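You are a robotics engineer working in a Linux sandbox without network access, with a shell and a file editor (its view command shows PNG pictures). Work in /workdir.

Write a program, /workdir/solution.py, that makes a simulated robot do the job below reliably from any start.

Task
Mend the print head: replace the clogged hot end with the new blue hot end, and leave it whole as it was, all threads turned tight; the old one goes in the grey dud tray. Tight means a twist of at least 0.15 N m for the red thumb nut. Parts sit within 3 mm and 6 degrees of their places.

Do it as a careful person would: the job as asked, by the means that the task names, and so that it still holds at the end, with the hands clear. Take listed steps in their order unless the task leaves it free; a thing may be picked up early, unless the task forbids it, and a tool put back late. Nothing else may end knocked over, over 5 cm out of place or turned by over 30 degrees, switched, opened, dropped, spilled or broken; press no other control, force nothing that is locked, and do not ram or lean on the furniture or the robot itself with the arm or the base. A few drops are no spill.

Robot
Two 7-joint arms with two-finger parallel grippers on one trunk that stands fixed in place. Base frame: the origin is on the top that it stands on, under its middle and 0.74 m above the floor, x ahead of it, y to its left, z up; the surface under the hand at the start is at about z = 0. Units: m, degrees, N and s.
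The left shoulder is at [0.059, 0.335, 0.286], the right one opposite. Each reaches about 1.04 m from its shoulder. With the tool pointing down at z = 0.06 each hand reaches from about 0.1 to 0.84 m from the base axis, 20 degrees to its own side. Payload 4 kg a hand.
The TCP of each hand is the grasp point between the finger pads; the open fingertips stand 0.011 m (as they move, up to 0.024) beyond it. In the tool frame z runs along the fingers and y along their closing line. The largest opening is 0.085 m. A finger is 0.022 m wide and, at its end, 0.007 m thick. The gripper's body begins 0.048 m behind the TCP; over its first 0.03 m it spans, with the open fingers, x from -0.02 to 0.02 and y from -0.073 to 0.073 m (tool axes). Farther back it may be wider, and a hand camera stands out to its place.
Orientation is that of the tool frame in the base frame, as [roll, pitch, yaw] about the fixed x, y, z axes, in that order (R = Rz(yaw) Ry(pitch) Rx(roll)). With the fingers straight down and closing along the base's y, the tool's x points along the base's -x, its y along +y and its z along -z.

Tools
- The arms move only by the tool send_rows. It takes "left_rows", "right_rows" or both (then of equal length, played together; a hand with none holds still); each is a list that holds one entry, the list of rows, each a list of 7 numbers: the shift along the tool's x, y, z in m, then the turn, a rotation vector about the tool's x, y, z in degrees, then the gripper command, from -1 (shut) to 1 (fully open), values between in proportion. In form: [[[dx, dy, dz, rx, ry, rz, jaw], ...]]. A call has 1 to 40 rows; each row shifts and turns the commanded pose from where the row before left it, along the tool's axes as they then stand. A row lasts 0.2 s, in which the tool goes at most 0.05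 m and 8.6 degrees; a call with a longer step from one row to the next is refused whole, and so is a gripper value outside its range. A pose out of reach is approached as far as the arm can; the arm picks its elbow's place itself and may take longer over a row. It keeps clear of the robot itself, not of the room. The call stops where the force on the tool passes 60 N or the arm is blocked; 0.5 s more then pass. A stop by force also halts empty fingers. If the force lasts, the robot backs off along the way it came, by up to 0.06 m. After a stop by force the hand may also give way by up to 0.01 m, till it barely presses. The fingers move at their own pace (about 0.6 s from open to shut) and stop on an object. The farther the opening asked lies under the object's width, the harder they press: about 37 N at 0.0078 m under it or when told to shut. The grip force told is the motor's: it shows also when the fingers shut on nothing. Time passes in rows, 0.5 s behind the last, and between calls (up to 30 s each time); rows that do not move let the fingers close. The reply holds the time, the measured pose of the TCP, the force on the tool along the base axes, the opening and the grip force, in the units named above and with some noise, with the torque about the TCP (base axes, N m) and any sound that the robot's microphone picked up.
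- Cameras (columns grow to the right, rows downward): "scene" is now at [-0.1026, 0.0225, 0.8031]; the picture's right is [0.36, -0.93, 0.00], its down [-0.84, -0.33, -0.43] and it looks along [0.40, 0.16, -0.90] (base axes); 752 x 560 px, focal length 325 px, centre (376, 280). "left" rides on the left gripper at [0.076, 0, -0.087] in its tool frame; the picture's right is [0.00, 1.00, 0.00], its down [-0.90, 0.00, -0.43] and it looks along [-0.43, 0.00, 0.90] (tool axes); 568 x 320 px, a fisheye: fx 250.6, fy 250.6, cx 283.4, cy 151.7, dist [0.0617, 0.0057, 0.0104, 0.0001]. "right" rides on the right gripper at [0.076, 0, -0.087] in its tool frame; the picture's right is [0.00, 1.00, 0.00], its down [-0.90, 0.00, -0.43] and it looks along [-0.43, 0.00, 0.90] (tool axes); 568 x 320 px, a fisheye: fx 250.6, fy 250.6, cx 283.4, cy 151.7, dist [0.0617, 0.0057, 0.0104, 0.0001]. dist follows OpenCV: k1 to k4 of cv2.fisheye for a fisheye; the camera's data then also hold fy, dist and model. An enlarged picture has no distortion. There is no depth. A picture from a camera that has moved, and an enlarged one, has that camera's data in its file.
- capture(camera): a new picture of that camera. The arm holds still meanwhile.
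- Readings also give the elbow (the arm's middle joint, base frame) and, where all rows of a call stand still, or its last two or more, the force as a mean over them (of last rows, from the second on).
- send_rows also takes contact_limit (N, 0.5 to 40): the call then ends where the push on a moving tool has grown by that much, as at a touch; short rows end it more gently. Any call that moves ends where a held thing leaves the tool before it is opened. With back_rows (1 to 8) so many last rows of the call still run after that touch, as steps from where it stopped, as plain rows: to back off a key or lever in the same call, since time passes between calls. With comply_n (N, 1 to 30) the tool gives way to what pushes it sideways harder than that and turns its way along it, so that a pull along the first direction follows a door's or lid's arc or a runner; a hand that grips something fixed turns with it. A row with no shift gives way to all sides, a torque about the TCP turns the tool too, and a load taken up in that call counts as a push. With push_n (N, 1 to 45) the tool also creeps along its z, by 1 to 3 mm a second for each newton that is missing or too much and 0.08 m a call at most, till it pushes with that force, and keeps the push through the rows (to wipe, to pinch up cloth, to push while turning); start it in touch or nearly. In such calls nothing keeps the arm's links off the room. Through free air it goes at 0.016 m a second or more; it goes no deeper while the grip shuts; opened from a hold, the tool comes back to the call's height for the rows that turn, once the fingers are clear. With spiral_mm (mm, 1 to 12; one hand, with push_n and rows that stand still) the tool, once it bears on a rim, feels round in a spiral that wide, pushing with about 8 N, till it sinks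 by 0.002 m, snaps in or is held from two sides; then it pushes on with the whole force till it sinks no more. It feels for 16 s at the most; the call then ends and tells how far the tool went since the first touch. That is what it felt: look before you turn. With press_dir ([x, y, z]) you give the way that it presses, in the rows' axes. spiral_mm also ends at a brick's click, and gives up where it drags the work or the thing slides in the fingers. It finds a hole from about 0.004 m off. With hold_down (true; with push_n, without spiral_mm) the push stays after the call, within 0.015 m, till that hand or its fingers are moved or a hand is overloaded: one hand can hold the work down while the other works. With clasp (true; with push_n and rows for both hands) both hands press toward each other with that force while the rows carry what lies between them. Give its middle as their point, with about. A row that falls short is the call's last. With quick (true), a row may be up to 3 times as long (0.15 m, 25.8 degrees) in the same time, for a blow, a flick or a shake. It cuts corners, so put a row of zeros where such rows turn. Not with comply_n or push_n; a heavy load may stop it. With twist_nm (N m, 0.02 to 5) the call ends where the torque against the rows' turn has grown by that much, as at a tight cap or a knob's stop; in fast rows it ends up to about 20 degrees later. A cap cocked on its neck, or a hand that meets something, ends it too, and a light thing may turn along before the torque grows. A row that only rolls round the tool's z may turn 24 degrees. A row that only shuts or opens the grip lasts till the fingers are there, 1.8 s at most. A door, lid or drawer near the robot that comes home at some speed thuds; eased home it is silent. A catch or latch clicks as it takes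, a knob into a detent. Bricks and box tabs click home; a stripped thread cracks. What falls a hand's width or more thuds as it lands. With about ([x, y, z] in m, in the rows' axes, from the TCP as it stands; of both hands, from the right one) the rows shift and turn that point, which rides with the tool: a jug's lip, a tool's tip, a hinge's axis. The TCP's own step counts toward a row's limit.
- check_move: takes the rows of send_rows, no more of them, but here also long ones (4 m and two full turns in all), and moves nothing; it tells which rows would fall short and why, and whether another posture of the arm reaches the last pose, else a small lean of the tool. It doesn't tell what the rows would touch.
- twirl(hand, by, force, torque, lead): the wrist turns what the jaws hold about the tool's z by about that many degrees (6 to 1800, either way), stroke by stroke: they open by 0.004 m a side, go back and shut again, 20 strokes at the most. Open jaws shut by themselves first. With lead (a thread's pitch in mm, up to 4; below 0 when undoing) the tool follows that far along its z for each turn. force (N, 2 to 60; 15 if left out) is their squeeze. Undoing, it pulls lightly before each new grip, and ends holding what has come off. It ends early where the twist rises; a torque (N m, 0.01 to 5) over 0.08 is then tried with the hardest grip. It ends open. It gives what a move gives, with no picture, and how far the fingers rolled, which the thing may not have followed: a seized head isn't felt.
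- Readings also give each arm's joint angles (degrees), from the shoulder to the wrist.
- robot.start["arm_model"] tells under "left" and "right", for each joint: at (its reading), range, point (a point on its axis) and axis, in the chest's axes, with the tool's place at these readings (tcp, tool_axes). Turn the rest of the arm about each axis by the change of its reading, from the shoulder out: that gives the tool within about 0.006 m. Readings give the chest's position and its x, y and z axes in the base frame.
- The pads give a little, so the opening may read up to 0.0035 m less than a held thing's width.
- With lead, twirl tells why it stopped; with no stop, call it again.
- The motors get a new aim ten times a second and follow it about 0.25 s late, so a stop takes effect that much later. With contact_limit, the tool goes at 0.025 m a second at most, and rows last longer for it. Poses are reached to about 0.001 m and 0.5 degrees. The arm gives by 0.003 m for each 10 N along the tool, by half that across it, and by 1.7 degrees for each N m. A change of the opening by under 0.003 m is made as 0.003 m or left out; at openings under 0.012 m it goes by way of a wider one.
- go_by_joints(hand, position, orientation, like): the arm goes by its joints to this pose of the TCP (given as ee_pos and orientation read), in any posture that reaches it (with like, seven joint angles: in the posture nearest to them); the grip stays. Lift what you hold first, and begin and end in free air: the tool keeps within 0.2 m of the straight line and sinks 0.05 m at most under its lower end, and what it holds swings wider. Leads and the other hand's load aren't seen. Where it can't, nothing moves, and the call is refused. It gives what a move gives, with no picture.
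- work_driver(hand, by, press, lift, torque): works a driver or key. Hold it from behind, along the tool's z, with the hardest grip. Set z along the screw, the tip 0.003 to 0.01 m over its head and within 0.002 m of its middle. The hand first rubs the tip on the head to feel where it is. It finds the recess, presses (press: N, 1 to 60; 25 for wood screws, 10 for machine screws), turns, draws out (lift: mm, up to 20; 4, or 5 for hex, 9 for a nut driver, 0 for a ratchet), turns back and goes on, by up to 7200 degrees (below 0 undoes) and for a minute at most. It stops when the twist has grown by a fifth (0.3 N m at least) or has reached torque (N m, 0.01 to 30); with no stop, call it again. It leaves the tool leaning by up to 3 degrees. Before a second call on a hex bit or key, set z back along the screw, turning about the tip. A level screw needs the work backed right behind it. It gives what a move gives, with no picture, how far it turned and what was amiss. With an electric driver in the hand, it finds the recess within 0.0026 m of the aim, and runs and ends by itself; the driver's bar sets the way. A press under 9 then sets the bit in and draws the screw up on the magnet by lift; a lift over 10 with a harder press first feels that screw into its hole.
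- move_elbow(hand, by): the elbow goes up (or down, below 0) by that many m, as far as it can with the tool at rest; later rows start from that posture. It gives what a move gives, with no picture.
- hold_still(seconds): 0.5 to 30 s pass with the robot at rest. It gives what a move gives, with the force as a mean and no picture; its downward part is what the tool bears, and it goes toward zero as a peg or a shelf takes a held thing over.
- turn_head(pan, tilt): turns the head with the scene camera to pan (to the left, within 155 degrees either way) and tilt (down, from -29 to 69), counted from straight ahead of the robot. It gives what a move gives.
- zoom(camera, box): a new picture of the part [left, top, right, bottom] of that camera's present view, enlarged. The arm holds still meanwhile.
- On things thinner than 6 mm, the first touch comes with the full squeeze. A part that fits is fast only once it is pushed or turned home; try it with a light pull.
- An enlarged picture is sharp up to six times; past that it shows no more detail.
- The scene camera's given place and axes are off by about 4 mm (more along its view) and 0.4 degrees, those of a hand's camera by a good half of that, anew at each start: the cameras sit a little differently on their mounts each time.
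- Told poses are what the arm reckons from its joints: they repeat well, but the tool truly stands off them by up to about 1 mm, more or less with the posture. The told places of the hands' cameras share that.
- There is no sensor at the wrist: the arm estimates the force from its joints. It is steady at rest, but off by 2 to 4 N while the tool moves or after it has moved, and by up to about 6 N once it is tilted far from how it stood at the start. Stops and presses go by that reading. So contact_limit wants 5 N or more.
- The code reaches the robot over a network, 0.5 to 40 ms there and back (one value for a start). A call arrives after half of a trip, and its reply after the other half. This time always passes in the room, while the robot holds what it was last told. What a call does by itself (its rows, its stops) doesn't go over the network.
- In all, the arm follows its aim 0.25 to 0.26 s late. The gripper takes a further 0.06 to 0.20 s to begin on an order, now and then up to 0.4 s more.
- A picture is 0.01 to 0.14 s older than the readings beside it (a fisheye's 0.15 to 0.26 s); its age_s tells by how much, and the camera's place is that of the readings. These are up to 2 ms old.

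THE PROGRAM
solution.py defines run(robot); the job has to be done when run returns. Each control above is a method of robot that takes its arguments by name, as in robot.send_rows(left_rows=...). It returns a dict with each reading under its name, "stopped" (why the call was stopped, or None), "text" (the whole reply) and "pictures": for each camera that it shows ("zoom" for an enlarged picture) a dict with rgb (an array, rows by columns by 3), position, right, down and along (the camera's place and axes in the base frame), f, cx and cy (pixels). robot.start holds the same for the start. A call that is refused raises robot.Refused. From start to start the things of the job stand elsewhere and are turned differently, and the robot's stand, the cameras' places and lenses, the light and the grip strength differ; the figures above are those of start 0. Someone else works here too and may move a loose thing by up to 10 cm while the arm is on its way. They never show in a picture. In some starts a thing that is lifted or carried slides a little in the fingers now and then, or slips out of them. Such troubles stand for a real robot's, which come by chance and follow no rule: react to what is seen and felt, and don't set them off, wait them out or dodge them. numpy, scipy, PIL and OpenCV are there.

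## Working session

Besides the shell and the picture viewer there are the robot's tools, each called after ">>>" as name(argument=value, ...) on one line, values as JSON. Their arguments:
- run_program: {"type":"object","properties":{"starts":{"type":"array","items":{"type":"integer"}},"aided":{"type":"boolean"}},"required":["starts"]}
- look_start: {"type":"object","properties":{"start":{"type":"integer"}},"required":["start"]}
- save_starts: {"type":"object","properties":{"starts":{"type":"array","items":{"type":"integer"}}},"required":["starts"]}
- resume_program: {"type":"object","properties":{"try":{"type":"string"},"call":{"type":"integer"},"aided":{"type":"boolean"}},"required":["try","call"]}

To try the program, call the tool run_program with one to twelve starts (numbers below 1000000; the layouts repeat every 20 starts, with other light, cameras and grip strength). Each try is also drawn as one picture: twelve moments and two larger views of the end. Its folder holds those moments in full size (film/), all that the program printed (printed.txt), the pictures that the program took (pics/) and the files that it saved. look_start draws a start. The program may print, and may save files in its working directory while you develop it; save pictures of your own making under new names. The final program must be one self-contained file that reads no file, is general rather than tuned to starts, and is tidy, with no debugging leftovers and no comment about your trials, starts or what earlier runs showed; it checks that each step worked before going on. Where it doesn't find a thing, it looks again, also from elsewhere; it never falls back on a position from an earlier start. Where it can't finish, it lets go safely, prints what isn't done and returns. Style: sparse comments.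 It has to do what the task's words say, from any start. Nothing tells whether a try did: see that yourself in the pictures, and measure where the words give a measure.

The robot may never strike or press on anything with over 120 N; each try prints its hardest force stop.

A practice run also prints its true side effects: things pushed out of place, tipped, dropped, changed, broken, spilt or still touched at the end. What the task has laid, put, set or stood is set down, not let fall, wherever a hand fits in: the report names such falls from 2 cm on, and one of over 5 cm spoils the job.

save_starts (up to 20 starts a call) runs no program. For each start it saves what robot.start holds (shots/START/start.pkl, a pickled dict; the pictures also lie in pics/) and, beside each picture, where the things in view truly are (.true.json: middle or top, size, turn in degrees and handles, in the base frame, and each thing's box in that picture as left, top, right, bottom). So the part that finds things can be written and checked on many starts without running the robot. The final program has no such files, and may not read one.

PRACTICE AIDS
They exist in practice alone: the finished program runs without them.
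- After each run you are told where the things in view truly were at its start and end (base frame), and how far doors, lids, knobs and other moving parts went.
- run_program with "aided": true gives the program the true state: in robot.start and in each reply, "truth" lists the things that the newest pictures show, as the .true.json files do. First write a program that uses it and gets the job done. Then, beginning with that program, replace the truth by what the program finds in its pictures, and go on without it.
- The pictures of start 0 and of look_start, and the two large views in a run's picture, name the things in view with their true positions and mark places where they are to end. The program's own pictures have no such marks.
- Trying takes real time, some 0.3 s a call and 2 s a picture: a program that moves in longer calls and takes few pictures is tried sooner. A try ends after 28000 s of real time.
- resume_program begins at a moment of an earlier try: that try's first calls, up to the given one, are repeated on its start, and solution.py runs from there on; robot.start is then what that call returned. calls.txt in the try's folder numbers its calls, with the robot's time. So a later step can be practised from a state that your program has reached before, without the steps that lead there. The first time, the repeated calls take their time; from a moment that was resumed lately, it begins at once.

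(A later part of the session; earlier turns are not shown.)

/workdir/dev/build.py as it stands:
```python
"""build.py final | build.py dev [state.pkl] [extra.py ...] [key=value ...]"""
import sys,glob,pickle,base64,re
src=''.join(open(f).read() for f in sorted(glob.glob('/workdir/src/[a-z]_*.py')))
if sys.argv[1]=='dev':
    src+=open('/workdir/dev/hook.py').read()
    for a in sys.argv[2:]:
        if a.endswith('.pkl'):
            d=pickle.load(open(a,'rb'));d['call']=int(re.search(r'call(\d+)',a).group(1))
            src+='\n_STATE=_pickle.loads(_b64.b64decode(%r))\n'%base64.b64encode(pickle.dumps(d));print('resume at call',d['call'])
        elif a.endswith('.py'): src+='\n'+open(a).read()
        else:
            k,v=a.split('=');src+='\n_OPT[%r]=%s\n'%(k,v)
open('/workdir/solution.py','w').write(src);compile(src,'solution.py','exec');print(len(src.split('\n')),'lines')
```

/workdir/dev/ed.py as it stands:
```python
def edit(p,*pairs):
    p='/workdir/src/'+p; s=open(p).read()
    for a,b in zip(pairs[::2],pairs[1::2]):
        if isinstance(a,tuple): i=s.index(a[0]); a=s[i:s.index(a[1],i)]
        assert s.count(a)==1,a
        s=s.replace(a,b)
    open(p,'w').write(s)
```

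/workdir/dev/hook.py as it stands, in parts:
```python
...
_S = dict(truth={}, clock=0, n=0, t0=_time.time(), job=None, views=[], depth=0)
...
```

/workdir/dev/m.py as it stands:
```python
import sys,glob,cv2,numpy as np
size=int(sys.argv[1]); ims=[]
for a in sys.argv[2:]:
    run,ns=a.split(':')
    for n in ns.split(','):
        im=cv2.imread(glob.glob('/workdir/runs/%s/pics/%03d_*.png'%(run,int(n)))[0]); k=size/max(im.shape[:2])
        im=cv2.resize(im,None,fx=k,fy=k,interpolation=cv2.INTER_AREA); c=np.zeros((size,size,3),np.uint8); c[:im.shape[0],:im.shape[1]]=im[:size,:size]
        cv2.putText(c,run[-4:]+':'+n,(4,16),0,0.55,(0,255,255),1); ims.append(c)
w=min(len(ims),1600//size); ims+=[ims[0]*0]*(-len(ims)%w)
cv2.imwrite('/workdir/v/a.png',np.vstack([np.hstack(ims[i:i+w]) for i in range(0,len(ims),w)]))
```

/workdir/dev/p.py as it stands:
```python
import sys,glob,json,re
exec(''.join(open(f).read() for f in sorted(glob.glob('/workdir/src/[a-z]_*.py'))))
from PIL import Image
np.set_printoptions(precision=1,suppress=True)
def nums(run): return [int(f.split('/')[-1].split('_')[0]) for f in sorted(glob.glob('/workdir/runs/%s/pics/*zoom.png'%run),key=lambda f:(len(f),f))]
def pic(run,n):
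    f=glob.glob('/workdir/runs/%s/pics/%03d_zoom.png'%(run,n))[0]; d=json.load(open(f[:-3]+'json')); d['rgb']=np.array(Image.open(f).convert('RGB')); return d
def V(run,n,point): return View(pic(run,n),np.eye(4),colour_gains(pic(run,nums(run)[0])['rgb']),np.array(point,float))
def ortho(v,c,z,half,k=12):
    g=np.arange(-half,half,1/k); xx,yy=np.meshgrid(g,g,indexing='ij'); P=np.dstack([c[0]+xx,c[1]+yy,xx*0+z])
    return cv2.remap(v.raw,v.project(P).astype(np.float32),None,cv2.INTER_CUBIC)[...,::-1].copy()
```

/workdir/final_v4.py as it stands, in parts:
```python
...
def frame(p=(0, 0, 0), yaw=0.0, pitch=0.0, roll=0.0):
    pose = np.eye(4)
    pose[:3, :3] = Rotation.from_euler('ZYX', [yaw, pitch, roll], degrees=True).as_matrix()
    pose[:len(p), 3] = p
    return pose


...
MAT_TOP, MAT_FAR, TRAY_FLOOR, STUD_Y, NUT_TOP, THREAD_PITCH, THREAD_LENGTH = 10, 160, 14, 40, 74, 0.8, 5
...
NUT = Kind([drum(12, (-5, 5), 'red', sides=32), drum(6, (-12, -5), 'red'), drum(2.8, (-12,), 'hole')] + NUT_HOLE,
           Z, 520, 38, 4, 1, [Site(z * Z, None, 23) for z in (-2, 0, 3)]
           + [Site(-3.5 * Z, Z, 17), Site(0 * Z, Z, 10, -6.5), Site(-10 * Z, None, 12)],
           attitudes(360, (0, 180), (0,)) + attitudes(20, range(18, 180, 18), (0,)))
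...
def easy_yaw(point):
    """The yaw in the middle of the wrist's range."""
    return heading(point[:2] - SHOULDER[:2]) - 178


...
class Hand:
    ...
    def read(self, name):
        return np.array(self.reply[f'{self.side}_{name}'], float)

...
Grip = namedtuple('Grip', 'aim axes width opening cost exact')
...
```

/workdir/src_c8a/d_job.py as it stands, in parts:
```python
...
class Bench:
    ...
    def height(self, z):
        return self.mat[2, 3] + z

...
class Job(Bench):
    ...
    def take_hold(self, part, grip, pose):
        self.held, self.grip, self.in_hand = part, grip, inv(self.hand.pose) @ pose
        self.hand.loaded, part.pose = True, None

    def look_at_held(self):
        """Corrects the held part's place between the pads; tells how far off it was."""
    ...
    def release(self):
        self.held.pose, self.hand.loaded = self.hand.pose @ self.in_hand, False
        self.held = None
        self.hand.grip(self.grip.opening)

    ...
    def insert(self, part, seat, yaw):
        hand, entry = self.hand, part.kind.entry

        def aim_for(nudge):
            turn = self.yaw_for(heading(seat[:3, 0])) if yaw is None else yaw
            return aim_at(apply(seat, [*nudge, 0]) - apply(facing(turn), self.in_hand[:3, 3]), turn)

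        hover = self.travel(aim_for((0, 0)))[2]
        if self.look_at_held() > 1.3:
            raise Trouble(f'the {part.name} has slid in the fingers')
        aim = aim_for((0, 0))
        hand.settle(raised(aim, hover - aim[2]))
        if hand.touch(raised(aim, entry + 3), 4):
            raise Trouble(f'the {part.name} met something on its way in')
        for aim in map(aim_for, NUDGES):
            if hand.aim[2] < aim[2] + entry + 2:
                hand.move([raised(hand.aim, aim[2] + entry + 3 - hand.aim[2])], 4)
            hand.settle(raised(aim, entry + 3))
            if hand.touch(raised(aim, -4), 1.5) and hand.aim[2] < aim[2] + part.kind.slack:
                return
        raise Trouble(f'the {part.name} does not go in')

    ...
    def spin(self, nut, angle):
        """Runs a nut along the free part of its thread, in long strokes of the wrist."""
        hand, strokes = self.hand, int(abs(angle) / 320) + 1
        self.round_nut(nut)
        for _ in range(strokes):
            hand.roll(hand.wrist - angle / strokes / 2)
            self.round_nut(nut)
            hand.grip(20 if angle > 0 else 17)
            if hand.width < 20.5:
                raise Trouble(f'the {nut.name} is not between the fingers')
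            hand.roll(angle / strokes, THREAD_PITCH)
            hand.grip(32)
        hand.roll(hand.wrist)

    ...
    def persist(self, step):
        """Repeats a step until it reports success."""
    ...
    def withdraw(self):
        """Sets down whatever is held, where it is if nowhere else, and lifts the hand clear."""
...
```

```bash
cd /workdir && python - <<'E'
exec(open('dev/ed.py').read())
edit('d_job.py', """        if self.look_at_held() > 1.3:
""", """        if self.look_at_held() > (0.4 if part.kind is NUT else 1.3):
""", """            if hand.width < 20.5:
""", """            if hand.read('grip_force') < 3:
""")
E
cat > dev/slidetest.py <<'E'
_grip = Hand.grip
def _gripf(s, opening):
    _grip(s, opening)
    if opening in (17, 20): _S.setdefault('forces', []).append((opening, round(s.width, 1), float(s.read('grip_force'))))
Hand.grip = _gripf
def _run(robot):
    job = Job(robot); _S['step'] = 8
    job.shroud.pose = job.head @ job.shroud.seat
    nut = job.nuts[0]; job.hand.opening = 0
    job.take_hold(nut, Grip(job.hand.aim, None, 23, 39, 0, True), frame([306, -20.8, job.height(22)]))
    print('first look', job.look_at_held())
    try:
        job.insert(nut, frame(THREAD_LENGTH * Z) @ job.head @ nut.seat, easy_yaw(job.head[:3, 3])); job.release(); print('went in')
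    except Trouble as e: print('caught:', e)
    for n in job.nuts: job.persist(functools.partial(job.fasten, n))
    job.withdraw(); print(_S['forces'])
E
python dev/build.py dev runs/047_start2129/state8_call304.pkl dev/slidetest.py; diff <(cat src/[a-d]_*.py) final_v4.py
```

```text
resume at call 304
1526 lines
1149c1149
<         if self.look_at_held() > (0.4 if part.kind is NUT else 1.3):
---
>         if self.look_at_held() > 1.3:
1199c1199
<             if hand.read('grip_force') < 3:
---
>             if hand.width < 20.5:
```

>>> resume_program(try="043_start2129", call=357, aided=true)

```text
start 2129: the program ran to its end; ended at 1048 s after 172 calls; force stops 0; side effects: none; picture: runs/052_start2129/film.png
truly, at the start (base frame, m): new blue hot end middle [0.387, -0.317, 0.021], turned 95.0 degrees; orange fan shroud middle [0.319, -0.12, 0.054], turned -90.0 degrees; red thumb nut middle [0.33, -0.08, 0.065], turned -90.0 degrees; red thumb nut middle [0.33, -0.16, 0.065], turned -90.0 degrees; clogged hot end middle [0.326, -0.12, 0.041], turned -90.0 degrees; dud tray top [0.385, 0.055, 0.014], turned -90.0 degrees; print head leaflet middle [0.621, -0.157, 0.133], turned -89.0 degrees; grey dud tray middle [0.385, 0.055, 0.023], turned -90.0 degrees; print head carriage middle [0.346, -0.12, 0.044], turned -90.0 degrees; print head board middle [0.35, -0.12, 0.015], turned -90.0 degrees
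truly, at the end (base frame, m): new blue hot end middle [0.327, -0.12, 0.041], turned -90.0 degrees; orange fan shroud middle [0.319, -0.12, 0.054], turned -89.0 degrees; red thumb nut middle [0.33, -0.08, 0.065], turned 110.0 degrees; red thumb nut middle [0.33, -0.16, 0.065], turned 120.0 degrees; clogged hot end middle [0.385, 0.054, 0.025], turned -180.0 degrees; dud tray top [0.385, 0.055, 0.014], turned -90.0 degrees; print head carriage middle [0.346, -0.12, 0.044], turned -90.0 degrees; print head board middle [0.35, -0.12, 0.015], turned -90.0 degrees; grey dud tray middle [0.385, 0.055, 0.023], turned -90.0 degrees; print head leaflet middle [0.621, -0.157, 0.133], turned -89.0 degrees
first look 0.7446132513453311
went in
The left nut took 0.28 N m, with its top at 74.2 mm.
The right nut took 0.28 N m, with its top at 74.2 mm.
[(20, 22.3, 17.2), (20, 23.7, 20.7), (20, 22.1, 16.6), (20, 23.9, 16.6), (20, 23.2, 16.9), (20, 23.9, 20.7), (20, 22.3, 21.0), (20, 23.9, 20.0), (20, 22.3, 20.6), (20, 23.2, 19.6), (20, 23.2, 19.8), (20, 23.2, 20.2), (20, 23.2, 17.0)]
```

```bash
cd /workdir && python dev/build.py final && grep "look_at_held\|=insert\|!!" runs/052_start2129/log.txt | cut -c1-170
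```

```text
1375 lines
 306   652   =look_at_held 0.74 inhand 0.4 -0.3 -18.6 ypr 119.9 0.1 -0.3 err [0.3 0.2 0.8] Tyaw -98.0 Ttilt 0 c1.00 
 310   656    =look_at_held 0.05 inhand 0.4 -0.3 -18.6 ypr 119.9 0.1 -0.3 err [-0.   1.   0.8] Tyaw -117.0 Ttilt 1 c0.81 
 318   664   =insert dz -0.50 
 399   866   =look_at_held 0.21 inhand -0.3 -0.3 -18.4 ypr 165.0 -0.1 0.0 err [0.9 0.5 0.7] Tyaw -99.0 Ttilt 0 c1.00 
 403   870    =look_at_held 0.03 inhand -0.3 -0.3 -18.4 ypr 165.0 -0.1 0.0 err [0.3 0.5 1.7] Tyaw -89.0 Ttilt 0 c0.85 
 414   881   =insert dz -0.40 
```

```bash
cd /workdir && cp solution.py final_v5.py
sed -e 's/^    job.take_hold.*/    job.take_hold(nut, Grip(job.hand.aim, None, 23, 39, 0, True), job.hand.pose @ inv(DOWN) @ frame([0.4, -0.3, -18.6], 119.9))/' -e "/first look/d" -e 's/for n in job.nuts:/for n in job.nuts[:1]:/' -e "s/; print(_S\['forces'\])//" dev/slidetest.py > dev/slidetest2.py; python dev/build.py dev runs/047_start2129/state8_call304.pkl dev/slidetest2.py
```

```text
resume at call 304
1525 lines
```

>>> resume_program(try="043_start2129", call=362, aided=true)

```text
start 2129: the program ran to its end; ended at 880 s after 117 calls; force stops 0; side effects: none; picture: runs/053_start2129/film.png
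truly, at the start (base frame, m): new blue hot end middle [0.387, -0.317, 0.021], turned 95.0 degrees; orange fan shroud middle [0.319, -0.12, 0.054], turned -90.0 degrees; red thumb nut middle [0.33, -0.08, 0.065], turned -90.0 degrees; red thumb nut middle [0.33, -0.16, 0.065], turned -90.0 degrees; clogged hot end middle [0.326, -0.12, 0.041], turned -90.0 degrees; dud tray top [0.385, 0.055, 0.014], turned -90.0 degrees; print head leaflet middle [0.621, -0.157, 0.133], turned -89.0 degrees; grey dud tray middle [0.385, 0.055, 0.023], turned -90.0 degrees; print head carriage middle [0.346, -0.12, 0.044], turned -90.0 degrees; print head board middle [0.35, -0.12, 0.015], turned -90.0 degrees
truly, at the end (base frame, m): new blue hot end middle [0.327, -0.121, 0.041], turned -90.0 degrees; orange fan shroud middle [0.32, -0.121, 0.054], turned -89.0 degrees; red thumb nut middle [0.33, -0.08, 0.065], turned 178.0 degrees; red thumb nut middle [0.33, -0.221, 0.019], turned 171.0 degrees; clogged hot end middle [0.385, 0.054, 0.025], turned -180.0 degrees; dud tray top [0.385, 0.055, 0.014], turned -90.0 degrees; print head carriage middle [0.346, -0.12, 0.044], turned -89.0 degrees; print head board middle [0.35, -0.12, 0.015], turned -90.0 degrees; grey dud tray middle [0.385, 0.055, 0.023], turned -90.0 degrees; print head leaflet middle [0.621, -0.157, 0.133], turned -89.0 degrees
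caught: the left nut has slid in the fingers
The left nut took 0.28 N m, with its top at 74.4 mm.
```

```bash
cd /workdir && cp final_v5.py solution.py && grep "look_at_held\|=insert\|!!\|=lower" runs/053_start2129/log.txt | cut -c1-170
```

```text
 307   658    =look_at_held 1.25 inhand 1.6 -0.2 -18.6 ypr 119.9 0.0 0.0 err [-1.1 -1.1 -0.4] Tyaw -117.0 Ttilt 0 c0.72 
 307   658   !! insert the left nut has slid in the fingers
 312   667   =lower [-0.2 -0.5 -2.2] at [249.1 -58.6  41.8 -49.8   0.    0. ] j[ 50.  32.  -6. 128.   9.  21.  66.] 
 332   691   =look_at_held 0.37 inhand 0.7 -0.3 -18.8 ypr -168.2 0.1 -0.2 err [-0.4  0.6  0.7] Tyaw -27.0 Ttilt 0 c1.00 
 336   696    =look_at_held 0.09 inhand 0.6 -0.3 -18.8 ypr -168.2 0.1 -0.2 err [0.1 0.6 1.4] Tyaw -47.0 Ttilt 1 c0.86 
 361   720   =insert dz -0.20 
```

```bash
cd /workdir && python dev/build.py final && cmp solution.py final_v5.py && echo same && cp -r src src_c8b
```

```text
1375 lines
same
```

>>> run_program(starts=[2150,2171,2192,2214,2235,2257,2278,2299,2309,2333,2356,2367])

```text
start 2150: the program ran to its end; ended at 981 s after 503 calls; force stops 0; side effects: none; picture: runs/054_start2150/film.png
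truly, at the start (base frame, m): new blue hot end middle [0.406, -0.139, 0.021], turned 99.0 degrees; orange fan shroud middle [0.319, -0.02, 0.054], turned -90.0 degrees; red thumb nut middle [0.33, 0.02, 0.065], turned -90.0 degrees; red thumb nut middle [0.33, -0.06, 0.065], turned -90.0 degrees; clogged hot end middle [0.326, -0.02, 0.041], turned -90.0 degrees; dud tray top [0.385, 0.155, 0.014], turned -90.0 degrees; grey dud tray middle [0.385, 0.155, 0.023], turned -90.0 degrees; print head leaflet middle [0.613, -0.024, 0.133], turned -93.0 degrees; print head carriage middle [0.346, -0.02, 0.044], turned -90.0 degrees; print head board middle [0.35, -0.02, 0.015], turned -90.0 degrees
truly, at the end (base frame, m): new blue hot end middle [0.327, -0.02, 0.041], turned -91.0 degrees; orange fan shroud middle [0.319, -0.02, 0.054], turned -91.0 degrees; red thumb nut middle [0.33, 0.02, 0.065], turned 95.0 degrees; red thumb nut middle [0.33, -0.06, 0.065], turned 135.0 degrees; clogged hot end middle [0.385, 0.156, 0.025], turned 180.0 degrees; dud tray top [0.385, 0.155, 0.014], turned -90.0 degrees; print head carriage middle [0.346, -0.02, 0.044], turned -90.0 degrees; print head board middle [0.35, -0.02, 0.015], turned -90.0 degrees; print head leaflet middle [0.613, -0.024, 0.133], turned -93.0 degrees; grey dud tray middle [0.385, 0.155, 0.023], turned -90.0 degrees
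The left nut took 0.28 N m, with its top at 74.0 mm.
The right nut took 0.28 N m, with its top at 74.0 mm.
The print head is mended.

start 2171: the program ran to its end; ended at 1048 s after 534 calls; force stops 0; side effects: none; picture: runs/054_start2171/film.png
truly, at the start (base frame, m): new blue hot end middle [0.391, -0.229, 0.021], turned 124.0 degrees; orange fan shroud middle [0.269, -0.02, 0.054], turned -90.0 degrees; red thumb nut middle [0.28, 0.02, 0.065], turned -90.0 degrees; red thumb nut middle [0.28, -0.06, 0.065], turned -90.0 degrees; clogged hot end middle [0.276, -0.02, 0.041], turned -90.0 degrees; dud tray top [0.335, 0.155, 0.014], turned -90.0 degrees; print head leaflet middle [0.563, 0.007, 0.133], turned -88.0 degrees; grey dud tray middle [0.335, 0.155, 0.023], turned -90.0 degrees; print head carriage middle [0.296, -0.02, 0.044], turned -90.0 degrees; print head board middle [0.3, -0.02, 0.015], turned -90.0 degrees
truly, at the end (base frame, m): new blue hot end middle [0.277, -0.02, 0.041], turned -90.0 degrees; orange fan shroud middle [0.269, -0.02, 0.054], turned -90.0 degrees; red thumb nut middle [0.28, 0.02, 0.065], turned 80.0 degrees; red thumb nut middle [0.28, -0.06, 0.065], turned 106.0 degrees; clogged hot end middle [0.334, 0.153, 0.025], turned -180.0 degrees; dud tray top [0.335, 0.155, 0.014], turned -90.0 degrees; print head carriage middle [0.296, -0.02, 0.044], turned -90.0 degrees; print head board middle [0.3, -0.02, 0.015], turned -90.0 degrees; grey dud tray middle [0.335, 0.155, 0.023], turned -90.0 degrees; print head leaflet middle [0.563, 0.007, 0.133], turned -88.0 degrees
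The left nut took 0.28 N m, with its top at 74.2 mm.
The right nut took 0.28 N m, with its top at 74.2 mm.
The print head is mended.

start 2192: the program ran to its end; ended at 1064 s after 557 calls; force stops 0; side effects: none; picture: runs/054_start2192/film.png
truly, at the start (base frame, m): new blue hot end middle [0.339, -0.177, 0.021], turned -34.0 degrees; orange fan shroud middle [0.269, 0.03, 0.054], turned -90.0 degrees; red thumb nut middle [0.28, 0.07, 0.065], turned -90.0 degrees; red thumb nut middle [0.28, -0.01, 0.065], turned -90.0 degrees; clogged hot end middle [0.276, 0.03, 0.041], turned -90.0 degrees; dud tray top [0.335, 0.205, 0.014], turned -90.0 degrees; print head leaflet middle [0.565, 0.03, 0.133], turned -90.0 degrees; print head carriage middle [0.296, 0.03, 0.044], turned -90.0 degrees; grey dud tray middle [0.335, 0.205, 0.023], turned -90.0 degrees; print head board middle [0.3, 0.03, 0.015], turned -90.0 degrees; folded cleaning cloth middle [0.89, 0.36, 0.13], turned 180.0 degrees
truly, at the end (base frame, m): new blue hot end middle [0.277, 0.031, 0.041], turned -91.0 degrees; orange fan shroud middle [0.269, 0.031, 0.054], turned -90.0 degrees; red thumb nut middle [0.28, 0.07, 0.065], turned 174.0 degrees; red thumb nut middle [0.28, -0.01, 0.065], turned 126.0 degrees; clogged hot end middle [0.337, 0.205, 0.025], turned -180.0 degrees; dud tray top [0.335, 0.205, 0.014], turned -90.0 degrees; print head carriage middle [0.296, 0.03, 0.044], turned -90.0 degrees; print head board middle [0.3, 0.03, 0.015], turned -90.0 degrees; grey dud tray middle [0.335, 0.205, 0.023], turned -90.0 degrees; print head leaflet middle [0.565, 0.03, 0.133], turned -90.0 degrees
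Trying again: it slipped out of the fingers
Trying again: it slipped out of the fingers
Trying again: the fingers missed the fan shroud
The left nut took 0.28 N m, with its top at 73.9 mm.
The right nut took 0.28 N m, with its top at 73.8 mm.
The print head is mended.

start 2214: the program ran to its end; ended at 974 s after 509 calls; force stops 0; side effects: none; picture: runs/054_start2214/film.png
truly, at the start (base frame, m): new blue hot end middle [0.308, -0.183, 0.021], turned 66.0 degrees; orange fan shroud middle [0.269, -0.02, 0.054], turned -90.0 degrees; red thumb nut middle [0.28, 0.02, 0.065], turned -90.0 degrees; red thumb nut middle [0.28, -0.06, 0.065], turned -90.0 degrees; clogged hot end middle [0.276, -0.02, 0.041], turned -90.0 degrees; dud tray top [0.335, 0.155, 0.014], turned -90.0 degrees; print head leaflet middle [0.567, -0.052, 0.133], turned -91.0 degrees; grey dud tray middle [0.335, 0.155, 0.023], turned -90.0 degrees; print head carriage middle [0.296, -0.02, 0.044], turned -90.0 degrees; print head board middle [0.3, -0.02, 0.015], turned -90.0 degrees; folded cleaning cloth middle [0.89, 0.31, 0.13], turned 180.0 degrees
truly, at the end (base frame, m): new blue hot end middle [0.277, -0.019, 0.041], turned -90.0 degrees; orange fan shroud middle [0.269, -0.019, 0.054], turned -90.0 degrees; red thumb nut middle [0.28, 0.02, 0.065], turned -146.0 degrees; red thumb nut middle [0.28, -0.06, 0.065], turned 114.0 degrees; clogged hot end middle [0.337, 0.155, 0.025], turned 180.0 degrees; dud tray top [0.335, 0.155, 0.014], turned -90.0 degrees; print head carriage middle [0.296, -0.02, 0.044], turned -90.0 degrees; print head board middle [0.3, -0.02, 0.015], turned -90.0 degrees; grey dud tray middle [0.335, 0.155, 0.023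], turned -90.0 degrees; print head leaflet middle [0.567, -0.052, 0.133], turned -91.0 degrees
Trying again: it slipped out of the fingers
The left nut took 0.28 N m, with its top at 73.9 mm.
The right nut took 0.28 N m, with its top at 73.8 mm.
The print head is mended.

start 2235: the program ran to its end; ended at 1034 s after 543 calls; force stops 0; side effects: none; picture: runs/054_start2235/film.png
truly, at the start (base frame, m): new blue hot end middle [0.468, -0.258, 0.021], turned 40.0 degrees; orange fan shroud middle [0.319, -0.07, 0.054], turned -90.0 degrees; red thumb nut middle [0.33, -0.03, 0.065], turned -90.0 degrees; red thumb nut middle [0.33, -0.11, 0.065], turned -90.0 degrees; clogged hot end middle [0.326, -0.07, 0.041], turned -90.0 degrees; dud tray top [0.385, 0.105, 0.014], turned -90.0 degrees; print head leaflet middle [0.622, -0.008, 0.133], turned -90.0 degrees; print head carriage middle [0.346, -0.07, 0.044], turned -90.0 degrees; grey dud tray middle [0.385, 0.105, 0.023], turned -90.0 degrees; print head board middle [0.35, -0.07, 0.015], turned -90.0 degrees
truly, at the end (base frame, m): new blue hot end middle [0.327, -0.069, 0.041], turned 85.0 degrees; orange fan shroud middle [0.32, -0.069, 0.054], turned -91.0 degrees; red thumb nut middle [0.33, -0.03, 0.065], turned 166.0 degrees; red thumb nut middle [0.33, -0.11, 0.065], turned 146.0 degrees; clogged hot end middle [0.387, 0.107, 0.025], turned 180.0 degrees; dud tray top [0.385, 0.105, 0.014], turned -90.0 degrees; print head carriage middle [0.346, -0.07, 0.044], turned -90.0 degrees; print head board middle [0.35, -0.07, 0.015], turned -90.0 degrees; grey dud tray middle [0.385, 0.105, 0.023], turned -90.0 degrees; print head leaflet middle [0.622, -0.008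, 0.133], turned -90.0 degrees
Trying again: it slipped out of the fingers
Trying again: it slipped out of the fingers
The left nut took 0.28 N m, with its top at 74.2 mm.
The right nut took 0.28 N m, with its top at 74.0 mm.
The print head is mended.

start 2257: the program ran to its end; ended at 1000 s after 510 calls; force stops 0; side effects: none; picture: runs/054_start2257/film.png
truly, at the start (base frame, m): new blue hot end middle [0.378, -0.092, 0.021], turned 1.0 degrees; orange fan shroud middle [0.269, -0.02, 0.054], turned -90.0 degrees; red thumb nut middle [0.28, 0.02, 0.065], turned -90.0 degrees; red thumb nut middle [0.28, -0.06, 0.065], turned -90.0 degrees; clogged hot end middle [0.276, -0.02, 0.041], turned -90.0 degrees; dud tray top [0.335, 0.155, 0.014], turned -90.0 degrees; print head carriage middle [0.296, -0.02, 0.044], turned -90.0 degrees; print head leaflet middle [0.568, 0.05, 0.133], turned -90.0 degrees; grey dud tray middle [0.335, 0.155, 0.023], turned -90.0 degrees; print head board middle [0.3, -0.02, 0.015], turned -90.0 degrees
truly, at the end (base frame, m): new blue hot end middle [0.277, -0.02, 0.041], turned -90.0 degrees; orange fan shroud middle [0.27, -0.019, 0.054], turned -90.0 degrees; red thumb nut middle [0.28, 0.02, 0.065], turned 124.0 degrees; red thumb nut middle [0.281, -0.06, 0.065], turned 130.0 degrees; clogged hot end middle [0.337, 0.155, 0.025], turned -180.0 degrees; dud tray top [0.335, 0.155, 0.014], turned -90.0 degrees; print head carriage middle [0.296, -0.02, 0.044], turned -90.0 degrees; print head board middle [0.3, -0.02, 0.015], turned -90.0 degrees; grey dud tray middle [0.335, 0.155, 0.023], turned -90.0 degrees; print head leaflet middle [0.568, 0.05, 0.133], turned -90.0 degrees
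The left nut took 0.28 N m, with its top at 74.2 mm.
The right nut took 0.28 N m, with its top at 74.3 mm.
The print head is mended.

start 2278: the program ran to its end; ended at 985 s after 489 calls; force stops 0; side effects: none; picture: runs/054_start2278/film.png
truly, at the start (base frame, m): new blue hot end middle [0.324, -0.163, 0.021], turned 71.0 degrees; orange fan shroud middle [0.269, 0.03, 0.054], turned -90.0 degrees; red thumb nut middle [0.28, 0.07, 0.065], turned -90.0 degrees; red thumb nut middle [0.28, -0.01, 0.065], turned -90.0 degrees; clogged hot end middle [0.276, 0.03, 0.041], turned -90.0 degrees; dud tray top [0.335, 0.205, 0.014], turned -90.0 degrees; grey dud tray middle [0.335, 0.205, 0.023], turned -90.0 degrees; print head carriage middle [0.296, 0.03, 0.044], turned -90.0 degrees; print head leaflet middle [0.563, 0.014, 0.133], turned -87.0 degrees; print head board middle [0.3, 0.03, 0.015], turned -90.0 degrees
truly, at the end (base frame, m): new blue hot end middle [0.276, 0.032, 0.041], turned -89.0 degrees; orange fan shroud middle [0.27, 0.031, 0.054], turned -89.0 degrees; red thumb nut middle [0.28, 0.07, 0.065], turned 87.0 degrees; red thumb nut middle [0.28, -0.01, 0.065], turned 123.0 degrees; clogged hot end middle [0.337, 0.205, 0.025], turned -180.0 degrees; dud tray top [0.335, 0.205, 0.014], turned -90.0 degrees; print head carriage middle [0.296, 0.03, 0.044], turned -90.0 degrees; print head board middle [0.3, 0.03, 0.015], turned -90.0 degrees; print head leaflet middle [0.563, 0.014, 0.133], turned -87.0 degrees; grey dud tray middle [0.335, 0.205, 0.023], turned -90.0 degrees
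The left nut took 0.28 N m, with its top at 74.2 mm.
The right nut took 0.28 N m, with its top at 74.0 mm.
The print head is mended.

start 2299: the program ran to its end; ended at 990 s after 504 calls; force stops 0; side effects: none; picture: runs/054_start2299/film.png
truly, at the start (base frame, m): new blue hot end middle [0.442, -0.224, 0.021], turned -134.0 degrees; orange fan shroud middle [0.319, -0.07, 0.054], turned -90.0 degrees; red thumb nut middle [0.33, -0.03, 0.065], turned -90.0 degrees; red thumb nut middle [0.33, -0.11, 0.065], turned -90.0 degrees; clogged hot end middle [0.326, -0.07, 0.041], turned -90.0 degrees; dud tray top [0.385, 0.105, 0.014], turned -90.0 degrees; grey dud tray middle [0.385, 0.105, 0.023], turned -90.0 degrees; print head carriage middle [0.346, -0.07, 0.044], turned -90.0 degrees; print head board middle [0.35, -0.07, 0.015], turned -90.0 degrees; print head leaflet middle [0.616, -0.032, 0.133], turned -87.0 degrees
truly, at the end (base frame, m): new blue hot end middle [0.327, -0.069, 0.041], turned -90.0 degrees; orange fan shroud middle [0.319, -0.07, 0.054], turned -90.0 degrees; red thumb nut middle [0.33, -0.03, 0.065], turned 164.0 degrees; red thumb nut middle [0.33, -0.11, 0.065], turned 146.0 degrees; clogged hot end middle [0.39, 0.109, 0.025], turned 180.0 degrees; dud tray top [0.385, 0.105, 0.014], turned -90.0 degrees; print head carriage middle [0.346, -0.07, 0.044], turned -90.0 degrees; print head board middle [0.35, -0.07, 0.015], turned -90.0 degrees; grey dud tray middle [0.385, 0.105, 0.023], turned -90.0 degrees; print head leaflet middle [0.616, -0.032, 0.133], turned -87.0 degrees
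Trying again: it slipped out of the fingers
The left nut took 0.28 N m, with its top at 73.8 mm.
The right nut took 0.28 N m, with its top at 73.6 mm.
The print head is mended.

start 2309: the program ran to its end; ended at 1043 s after 520 calls; force stops 0; side effects: none; picture: runs/054_start2309/film.png
truly, at the start (base frame, m): new blue hot end middle [0.387, -0.317, 0.021], turned 95.0 degrees; orange fan shroud middle [0.319, -0.12, 0.054], turned -90.0 degrees; red thumb nut middle [0.33, -0.08, 0.065], turned -90.0 degrees; red thumb nut middle [0.33, -0.16, 0.065], turned -90.0 degrees; clogged hot end middle [0.326, -0.12, 0.041], turned -90.0 degrees; dud tray top [0.385, 0.055, 0.014], turned -90.0 degrees; grey dud tray middle [0.385, 0.055, 0.023], turned -90.0 degrees; print head carriage middle [0.346, -0.12, 0.044], turned -90.0 degrees; print head leaflet middle [0.621, -0.157, 0.133], turned -89.0 degrees; print head board middle [0.35, -0.12, 0.015], turned -90.0 degrees
truly, at the end (base frame, m): new blue hot end middle [0.327, -0.12, 0.041], turned -90.0 degrees; orange fan shroud middle [0.319, -0.119, 0.054], turned -90.0 degrees; red thumb nut middle [0.33, -0.08, 0.065], turned 111.0 degrees; red thumb nut middle [0.33, -0.16, 0.065], turned 158.0 degrees; clogged hot end middle [0.386, 0.053, 0.025], turned 180.0 degrees; dud tray top [0.385, 0.055, 0.014], turned -90.0 degrees; print head carriage middle [0.346, -0.12, 0.044], turned -90.0 degrees; print head board middle [0.35, -0.12, 0.015], turned -90.0 degrees; grey dud tray middle [0.385, 0.055, 0.023], turned -90.0 degrees; print head leaflet middle [0.621, -0.157, 0.133], turned -89.0 degrees
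The left nut took 0.28 N m, with its top at 73.7 mm.
The right nut took 0.28 N m, with its top at 73.7 mm.
The print head is mended.

start 2333: the program ran to its end; ended at 1029 s after 559 calls; force stops 0; side effects: none; picture: runs/054_start2333/film.png
truly, at the start (base frame, m): new blue hot end middle [0.458, -0.158, 0.021], turned -97.0 degrees; orange fan shroud middle [0.319, 0.03, 0.054], turned -90.0 degrees; red thumb nut middle [0.33, 0.07, 0.065], turned -90.0 degrees; red thumb nut middle [0.33, -0.01, 0.065], turned -90.0 degrees; clogged hot end middle [0.326, 0.03, 0.041], turned -90.0 degrees; dud tray top [0.385, 0.205, 0.014], turned -90.0 degrees; print head leaflet middle [0.609, -0.051, 0.133], turned -90.0 degrees; grey dud tray middle [0.385, 0.205, 0.023], turned -90.0 degrees; print head carriage middle [0.346, 0.03, 0.044], turned -90.0 degrees; print head board middle [0.35, 0.03, 0.015], turned -90.0 degrees
truly, at the end (base frame, m): new blue hot end middle [0.327, 0.029, 0.041], turned -90.0 degrees; orange fan shroud middle [0.319, 0.03, 0.054], turned -91.0 degrees; red thumb nut middle [0.33, 0.07, 0.065], turned 103.0 degrees; red thumb nut middle [0.33, -0.01, 0.065], turned 103.0 degrees; clogged hot end middle [0.389, 0.206, 0.025], turned 179.0 degrees; dud tray top [0.385, 0.205, 0.014], turned -90.0 degrees; print head carriage middle [0.346, 0.03, 0.044], turned -90.0 degrees; print head board middle [0.35, 0.03, 0.015], turned -90.0 degrees; print head leaflet middle [0.609, -0.051, 0.133], turned -90.0 degrees; grey dud tray middle [0.385, 0.205, 0.023], turned -90.0 degrees
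Trying again: the fingers missed the left nut
The left nut took 0.28 N m, with its top at 74.2 mm.
The right nut took 0.28 N m, with its top at 74.0 mm.
The print head is mended.

start 2356: the program ran to its end; ended at 1055 s after 573 calls; force stops 0; side effects: none; picture: runs/054_start2356/film.png
truly, at the start (base frame, m): new blue hot end middle [0.383, -0.051, 0.021], turned -77.0 degrees; orange fan shroud middle [0.319, 0.08, 0.054], turned -90.0 degrees; red thumb nut middle [0.33, 0.12, 0.065], turned -90.0 degrees; red thumb nut middle [0.33, 0.04, 0.065], turned -90.0 degrees; clogged hot end middle [0.326, 0.08, 0.041], turned -90.0 degrees; dud tray top [0.385, 0.255, 0.014], turned -90.0 degrees; print head carriage middle [0.346, 0.08, 0.044], turned -90.0 degrees; print head board middle [0.35, 0.08, 0.015], turned -90.0 degrees; grey dud tray middle [0.385, 0.255, 0.023], turned -90.0 degrees; print head leaflet middle [0.616, 0.161, 0.133], turned -92.0 degrees
truly, at the end (base frame, m): new blue hot end middle [0.327, 0.081, 0.041], turned -90.0 degrees; orange fan shroud middle [0.319, 0.081, 0.054], turned -90.0 degrees; red thumb nut middle [0.33, 0.12, 0.065], turned 21.0 degrees; red thumb nut middle [0.33, 0.04, 0.065], turned 84.0 degrees; clogged hot end middle [0.387, 0.257, 0.025], turned -180.0 degrees; dud tray top [0.385, 0.255, 0.014], turned -90.0 degrees; print head carriage middle [0.346, 0.08, 0.044], turned -89.0 degrees; print head board middle [0.35, 0.08, 0.015], turned -90.0 degrees; grey dud tray middle [0.385, 0.255, 0.023], turned -90.0 degrees; print head leaflet middle [0.616, 0.161, 0.133], turned -92.0 degrees
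The left nut took 0.28 N m, with its top at 73.8 mm.
The right nut took 0.28 N m, with its top at 73.8 mm.
The print head is mended.

start 2367: the program ran to its end; ended at 1103 s after 612 calls; force stops 0; side effects: none; picture: runs/054_start2367/film.png
truly, at the start (base frame, m): new blue hot end middle [0.504, -0.19, 0.011], turned -72.0 degrees; orange fan shroud middle [0.319, -0.02, 0.054], turned -90.0 degrees; red thumb nut middle [0.33, 0.02, 0.065], turned -90.0 degrees; red thumb nut middle [0.33, -0.06, 0.065], turned -90.0 degrees; clogged hot end middle [0.326, -0.02, 0.041], turned -90.0 degrees; dud tray top [0.385, 0.155, 0.014], turned -90.0 degrees; grey dud tray middle [0.385, 0.155, 0.023], turned -90.0 degrees; print head leaflet middle [0.617, 0.004, 0.133], turned -90.0 degrees; print head carriage middle [0.346, -0.02, 0.044], turned -90.0 degrees; print head board middle [0.35, -0.02, 0.015], turned -90.0 degrees
truly, at the end (base frame, m): new blue hot end middle [0.327, -0.019, 0.041], turned -91.0 degrees; orange fan shroud middle [0.32, -0.019, 0.054], turned -91.0 degrees; red thumb nut middle [0.331, 0.02, 0.065], turned -106.0 degrees; red thumb nut middle [0.33, -0.06, 0.065], turned 97.0 degrees; clogged hot end middle [0.387, 0.154, 0.025], turned 180.0 degrees; dud tray top [0.385, 0.155, 0.014], turned -90.0 degrees; print head carriage middle [0.346, -0.02, 0.044], turned -91.0 degrees; print head board middle [0.35, -0.02, 0.015], turned -90.0 degrees; grey dud tray middle [0.385, 0.155, 0.023], turned -90.0 degrees; print head leaflet middle [0.617, 0.004, 0.133], turned -90.0 degrees
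The left nut took 0.28 N m, with its top at 73.8 mm.
The right nut took 0.28 N m, with its top at 73.8 mm.
The print head is mended.
```

```bash
cd /workdir
cat > dev/probe2.py <<'E'
def run(robot):
    t = robot.capture(camera='right').get('truth') or []
    t = t.get('things', t) if isinstance(t, dict) else t
    print([x for x in t if 'hot end' in x['name']])
E
cp dev/probe2.py solution.py; tail -3 runs/054_start2235/calls.txt; grep -n "def shows_flat" -A22 src/b_vision.py; sed -n '/^def hot_end/,/^NUT = /p' src/a_model.py; ls runs/054_start2235/pics | grep png | tr '\n' ' '
```

```text
541 1026.9 s zoom
542 1030.5 s send_rows
543 1033.6 s send_rows
276:def shows_flat(view, pose):
277-    """Whether the new hot end's nozzle has a flat of its hexagon on top, where a corner belongs."""
278-    y, z = np.meshgrid((-1.7, 0, 1.7), np.arange(-2, 9, 0.1))
279-    spots = view.project(apply(pose, np.dstack([np.full_like(y, -30), y, z]))).astype(np.float32)
280-    left, middle, right = 9 - 0.1 * cv2.remap(view.tone('blue'), spots, None, cv2.INTER_LINEAR).sum(axis=0)
281-    return 1 < middle < 7 and middle - (left + right) / 2 < 0.35
def hot_end(tone, nozzle):
    shape = [rounded(box((-28, -20), (-9, 9), (-9, 9), tone), 2), drum(11, (-13, 13), 'fins', axis='x'),
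             nozzle, drum(8, (13, 28), axis='x', sides=12)]
    sites = [Site(x * X + Z, None, 22) for x in (-20, -26, -8, 4)] + [Site(-4 * X, X, 66)]
    return Kind(shape, X, 400, 52, 8, 3.6, sites, attitudes(15, range(-80, 81, 20), (0, 45)))


NUT = Kind([drum(12, (-5, 5), 'red', sides=32), drum(6, (-12, -5), 'red'), drum(2.8, (-12,), 'hole')] + NUT_HOLE,
000_left.png 000_right.png 000_scene.png 009_zoom.png 014_zoom.png 018_zoom.png 022_zoom.png 030_zoom.png 035_zoom.png 038_zoom.png 042_zoom.png 105_zoom.png 110_zoom.png 114_zoom.png 117_zoom.png 178_zoom.png 182_zoom.png 185_zoom.png 188_zoom.png 208_zoom.png 212_zoom.png 216_zoom.png 219_zoom.png 222_zoom.png 226_zoom.png 229_zoom.png 232_zoom.png 236_zoom.png 249_zoom.png 256_zoom.png 260_zoom.png 264_zoom.png 267_zoom.png 270_zoom.png 290_zoom.png 295_zoom.png 299_zoom.png 302_zoom.png 315_zoom.png 317_zoom.png 321_zoom.png 340_zoom.png 344_zoom.png 347_zoom.png 350_zoom.png 354_zoom.png 357_zoom.png 369_zoom.png 373_zoom.png 385_zoom.png 388_zoom.png 391_zoom.png 395_zoom.png 398_zoom.png 408_zoom.png 412_zoom.png 493_zoom.png 497_zoom.png 500_zoom.png 503_zoom.png 507_zoom.png 513_zoom.png 517_zoom.png 584_zoom.png 588_zoom.png 592_zoom.png 595_zoom.png 
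```

>>> resume_program(try="054_start2235", call=543, aided=true)

```text
start 2235: the program ran to its end; ended at 1034 s after 1 calls; force stops 0; side effects: none; picture: runs/055_start2235/film.png
truly, at the start (base frame, m): new blue hot end middle [0.468, -0.258, 0.021], turned 40.0 degrees; orange fan shroud middle [0.319, -0.07, 0.054], turned -90.0 degrees; red thumb nut middle [0.33, -0.03, 0.065], turned -90.0 degrees; red thumb nut middle [0.33, -0.11, 0.065], turned -90.0 degrees; clogged hot end middle [0.326, -0.07, 0.041], turned -90.0 degrees; dud tray top [0.385, 0.105, 0.014], turned -90.0 degrees; print head leaflet middle [0.622, -0.008, 0.133], turned -90.0 degrees; print head carriage middle [0.346, -0.07, 0.044], turned -90.0 degrees; grey dud tray middle [0.385, 0.105, 0.023], turned -90.0 degrees; print head board middle [0.35, -0.07, 0.015], turned -90.0 degrees
truly, at the end (base frame, m): new blue hot end middle [0.327, -0.069, 0.041], turned 85.0 degrees; orange fan shroud middle [0.32, -0.069, 0.054], turned -91.0 degrees; red thumb nut middle [0.33, -0.03, 0.065], turned 166.0 degrees; red thumb nut middle [0.33, -0.11, 0.065], turned 146.0 degrees; clogged hot end middle [0.387, 0.107, 0.025], turned 180.0 degrees; dud tray top [0.385, 0.105, 0.014], turned -90.0 degrees; print head carriage middle [0.346, -0.07, 0.044], turned -90.0 degrees; print head board middle [0.35, -0.07, 0.015], turned -90.0 degrees; grey dud tray middle [0.385, 0.105, 0.023], turned -90.0 degrees; print head leaflet middle [0.622, -0.008, 0.133], turned -90.0 degrees
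[{'name': 'new blue hot end', 'centre': [0.327, -0.069, 0.041], 'size': [0.022, 0.066, 0.022], 'yaw': 85.0, 'tilt': 90, 'foot_top_z': [0.03, 0.052]}, {'name': 'clogged hot end', 'centre': [0.387, 0.107, 0.025], 'size': [0.022, 0.066, 0.022], 'yaw': 180.0, 'tilt': 0, 'foot_top_z': [0.014, 0.036]}]
```

```bash
cd /workdir && cp final_v5.py solution.py
```

```text
(no output)
```

View /workdir/runs/054_start2235/film.png

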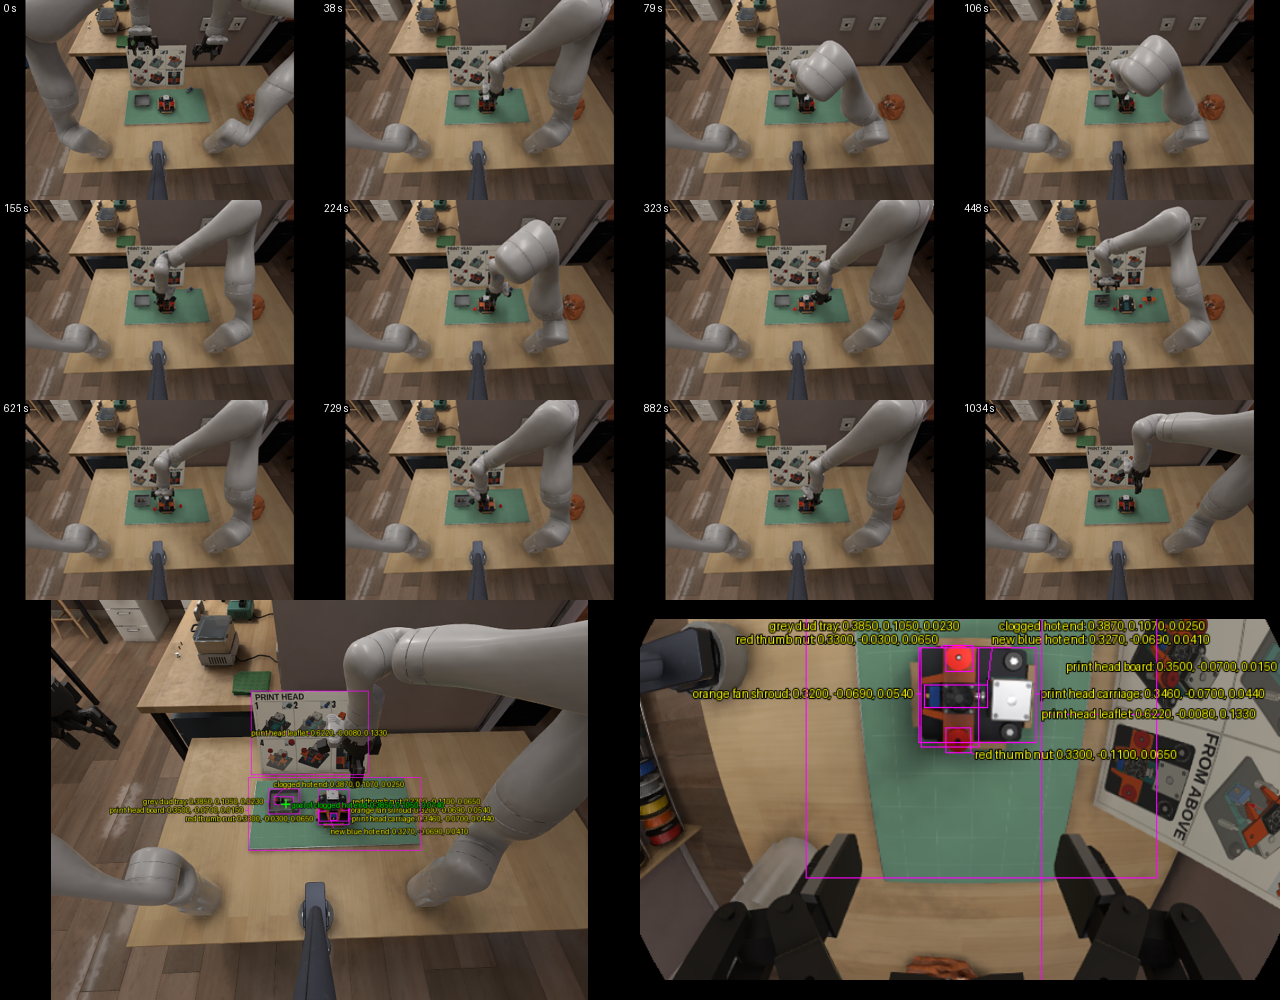

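```bash
cd /workdir && cmp solution.py final_v5.py
python dev/m.py 400 054_start2235:256,260,264,267,270,290,295,299,302,315,317,321,340,344,347,350; awk '$1>=225 && $1<=320' runs/054_start2235/calls.txt | paste - - - - | cut -c1-130; cat dev/hexes.py
```

```text
225 458.9 s send_rows	226 459.9 s hold_still	227 459.9 s zoom	228 462.1 s send_rows
229 463.1 s hold_still	230 463.1 s zoom	231 466.3 s check_move	232 467.4 s move_elbow
233 475.2 s send_rows	234 475.9 s send_rows	235 476.6 s send_rows	236 479.9 s send_rows
237 480.6 s send_rows	238 481.3 s send_rows	239 482.0 s send_rows	240 482.7 s send_rows
241 483.8 s send_rows	242 483.9 s check_move	243 485.4 s send_rows	244 487.4 s send_rows
245 488.5 s move_elbow	246 489.4 s send_rows	247 497.5 s send_rows	248 498.5 s hold_still
249 498.6 s zoom	250 499.9 s move_elbow	251 502.0 s send_rows	252 503.0 s hold_still
253 503.0 s zoom	254 507.4 s move_elbow	255 511.9 s send_rows	256 513.0 s hold_still
257 513.0 s zoom	258 514.7 s send_rows	259 515.7 s hold_still	260 515.8 s zoom
261 518.9 s send_rows	262 519.6 s send_rows	263 520.3 s send_rows	264 521.0 s send_rows
265 523.8 s send_rows	266 524.5 s send_rows	267 525.2 s send_rows	268 525.9 s send_rows
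269 526.6 s send_rows	270 527.5 s send_rows	271 528.5 s hold_still	272 528.5 s zoom
273 529.6 s hold_still	274 529.6 s zoom	275 530.9 s send_rows	276 535.6 s send_rows
277 536.6 s hold_still	278 536.6 s zoom	279 537.3 s send_rows	280 538.0 s send_rows
281 538.8 s send_rows	282 541.1 s send_rows	283 541.8 s send_rows	284 542.5 s send_rows
285 543.2 s send_rows	286 543.9 s send_rows	287 545.8 s send_rows	288 547.2 s send_rows
289 548.5 s send_rows	290 549.9 s send_rows	291 551.0 s send_rows	292 552.1 s move_elbow
293 553.0 s send_rows	294 558.7 s send_rows	295 559.7 s hold_still	296 559.7 s zoom
297 560.9 s move_elbow	298 563.0 s send_rows	299 564.0 s hold_still	300 564.0 s zoom
301 566.1 s send_rows	302 567.1 s hold_still	303 567.1 s zoom	304 569.3 s send_rows
305 570.3 s hold_still	306 570.3 s zoom	307 574.7 s send_rows	308 575.4 s send_rows
309 576.4 s hold_still	310 576.4 s zoom	311 578.2 s send_rows	312 579.2 s hold_still
313 579.2 s zoom	314 582.4 s send_rows	315 583.1 s send_rows	316 583.8 s send_rows
317 584.5 s send_rows	318 585.2 s send_rows	319 586.8 s send_rows	320 587.5 s send_rows
exec(open('/workdir/dev/p.py').read())
import os,pickle
def sixfold(view, pose):
    y, z = np.meshgrid((-1.7, 0, 1.7), np.arange(-2, 9, 0.1))
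    spots = view.project(apply(pose, np.dstack([np.full_like(y, -30), y, z]))).astype(np.float32)
    left, middle, right = 9 - 0.1 * cv2.remap(view.tone('blue'), spots, None, cv2.INTER_LINEAR).sum(axis=0)
    return middle - (left + right) / 2, middle, left - right
if __name__=='__main__':
  try: held=pickle.load(open('/workdir/v/heldpics.pkl','rb'))
  except Exception: held={}
  for r in sorted(os.path.basename(d) for d in glob.glob('/workdir/runs/0[1-9]*')):
    if int(r[:3])<int(sys.argv[1]) or not nums(r): continue
    if r not in held:
        held[r]=[]
        for n in nums(r):
            im=cv2.imread('/workdir/runs/%s/pics/%03d_zoom.png'%(r,n),cv2.IMREAD_REDUCED_COLOR_4).astype(int)
            m=((im[...,0]-im[...,1])>0.22*(im[...,0]+12))&(im[...,0]>im[...,2])
            if m.mean()>0.025: held[r].append(n)
        pickle.dump(held,open('/workdir/v/heldpics.pkl','wb'))
    out=[]
    for n in held[r]:
        d=pic(r,n); c=camera_pose(d); yaw=heading(c[:3,0])-90
        v=V(r,n,apply(frame(c[:3,3],yaw),[76,0,-110]))
        p=fit([v],NEW_END.shape,frame(apply(frame(c[:3,3],yaw),[94,0,-110]),yaw),FLAT,(4,3,1.5)+FINE)
        if v.contrast(placed(p,NEW_END.shape))<0.3: out.append('%d:-'%n); continue
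        out.append('%d: %+.2f (%.1f %+.1f)'%(n,*sixfold(v,p)))
    print(r[:3],r[9:],' '.join(out))
```

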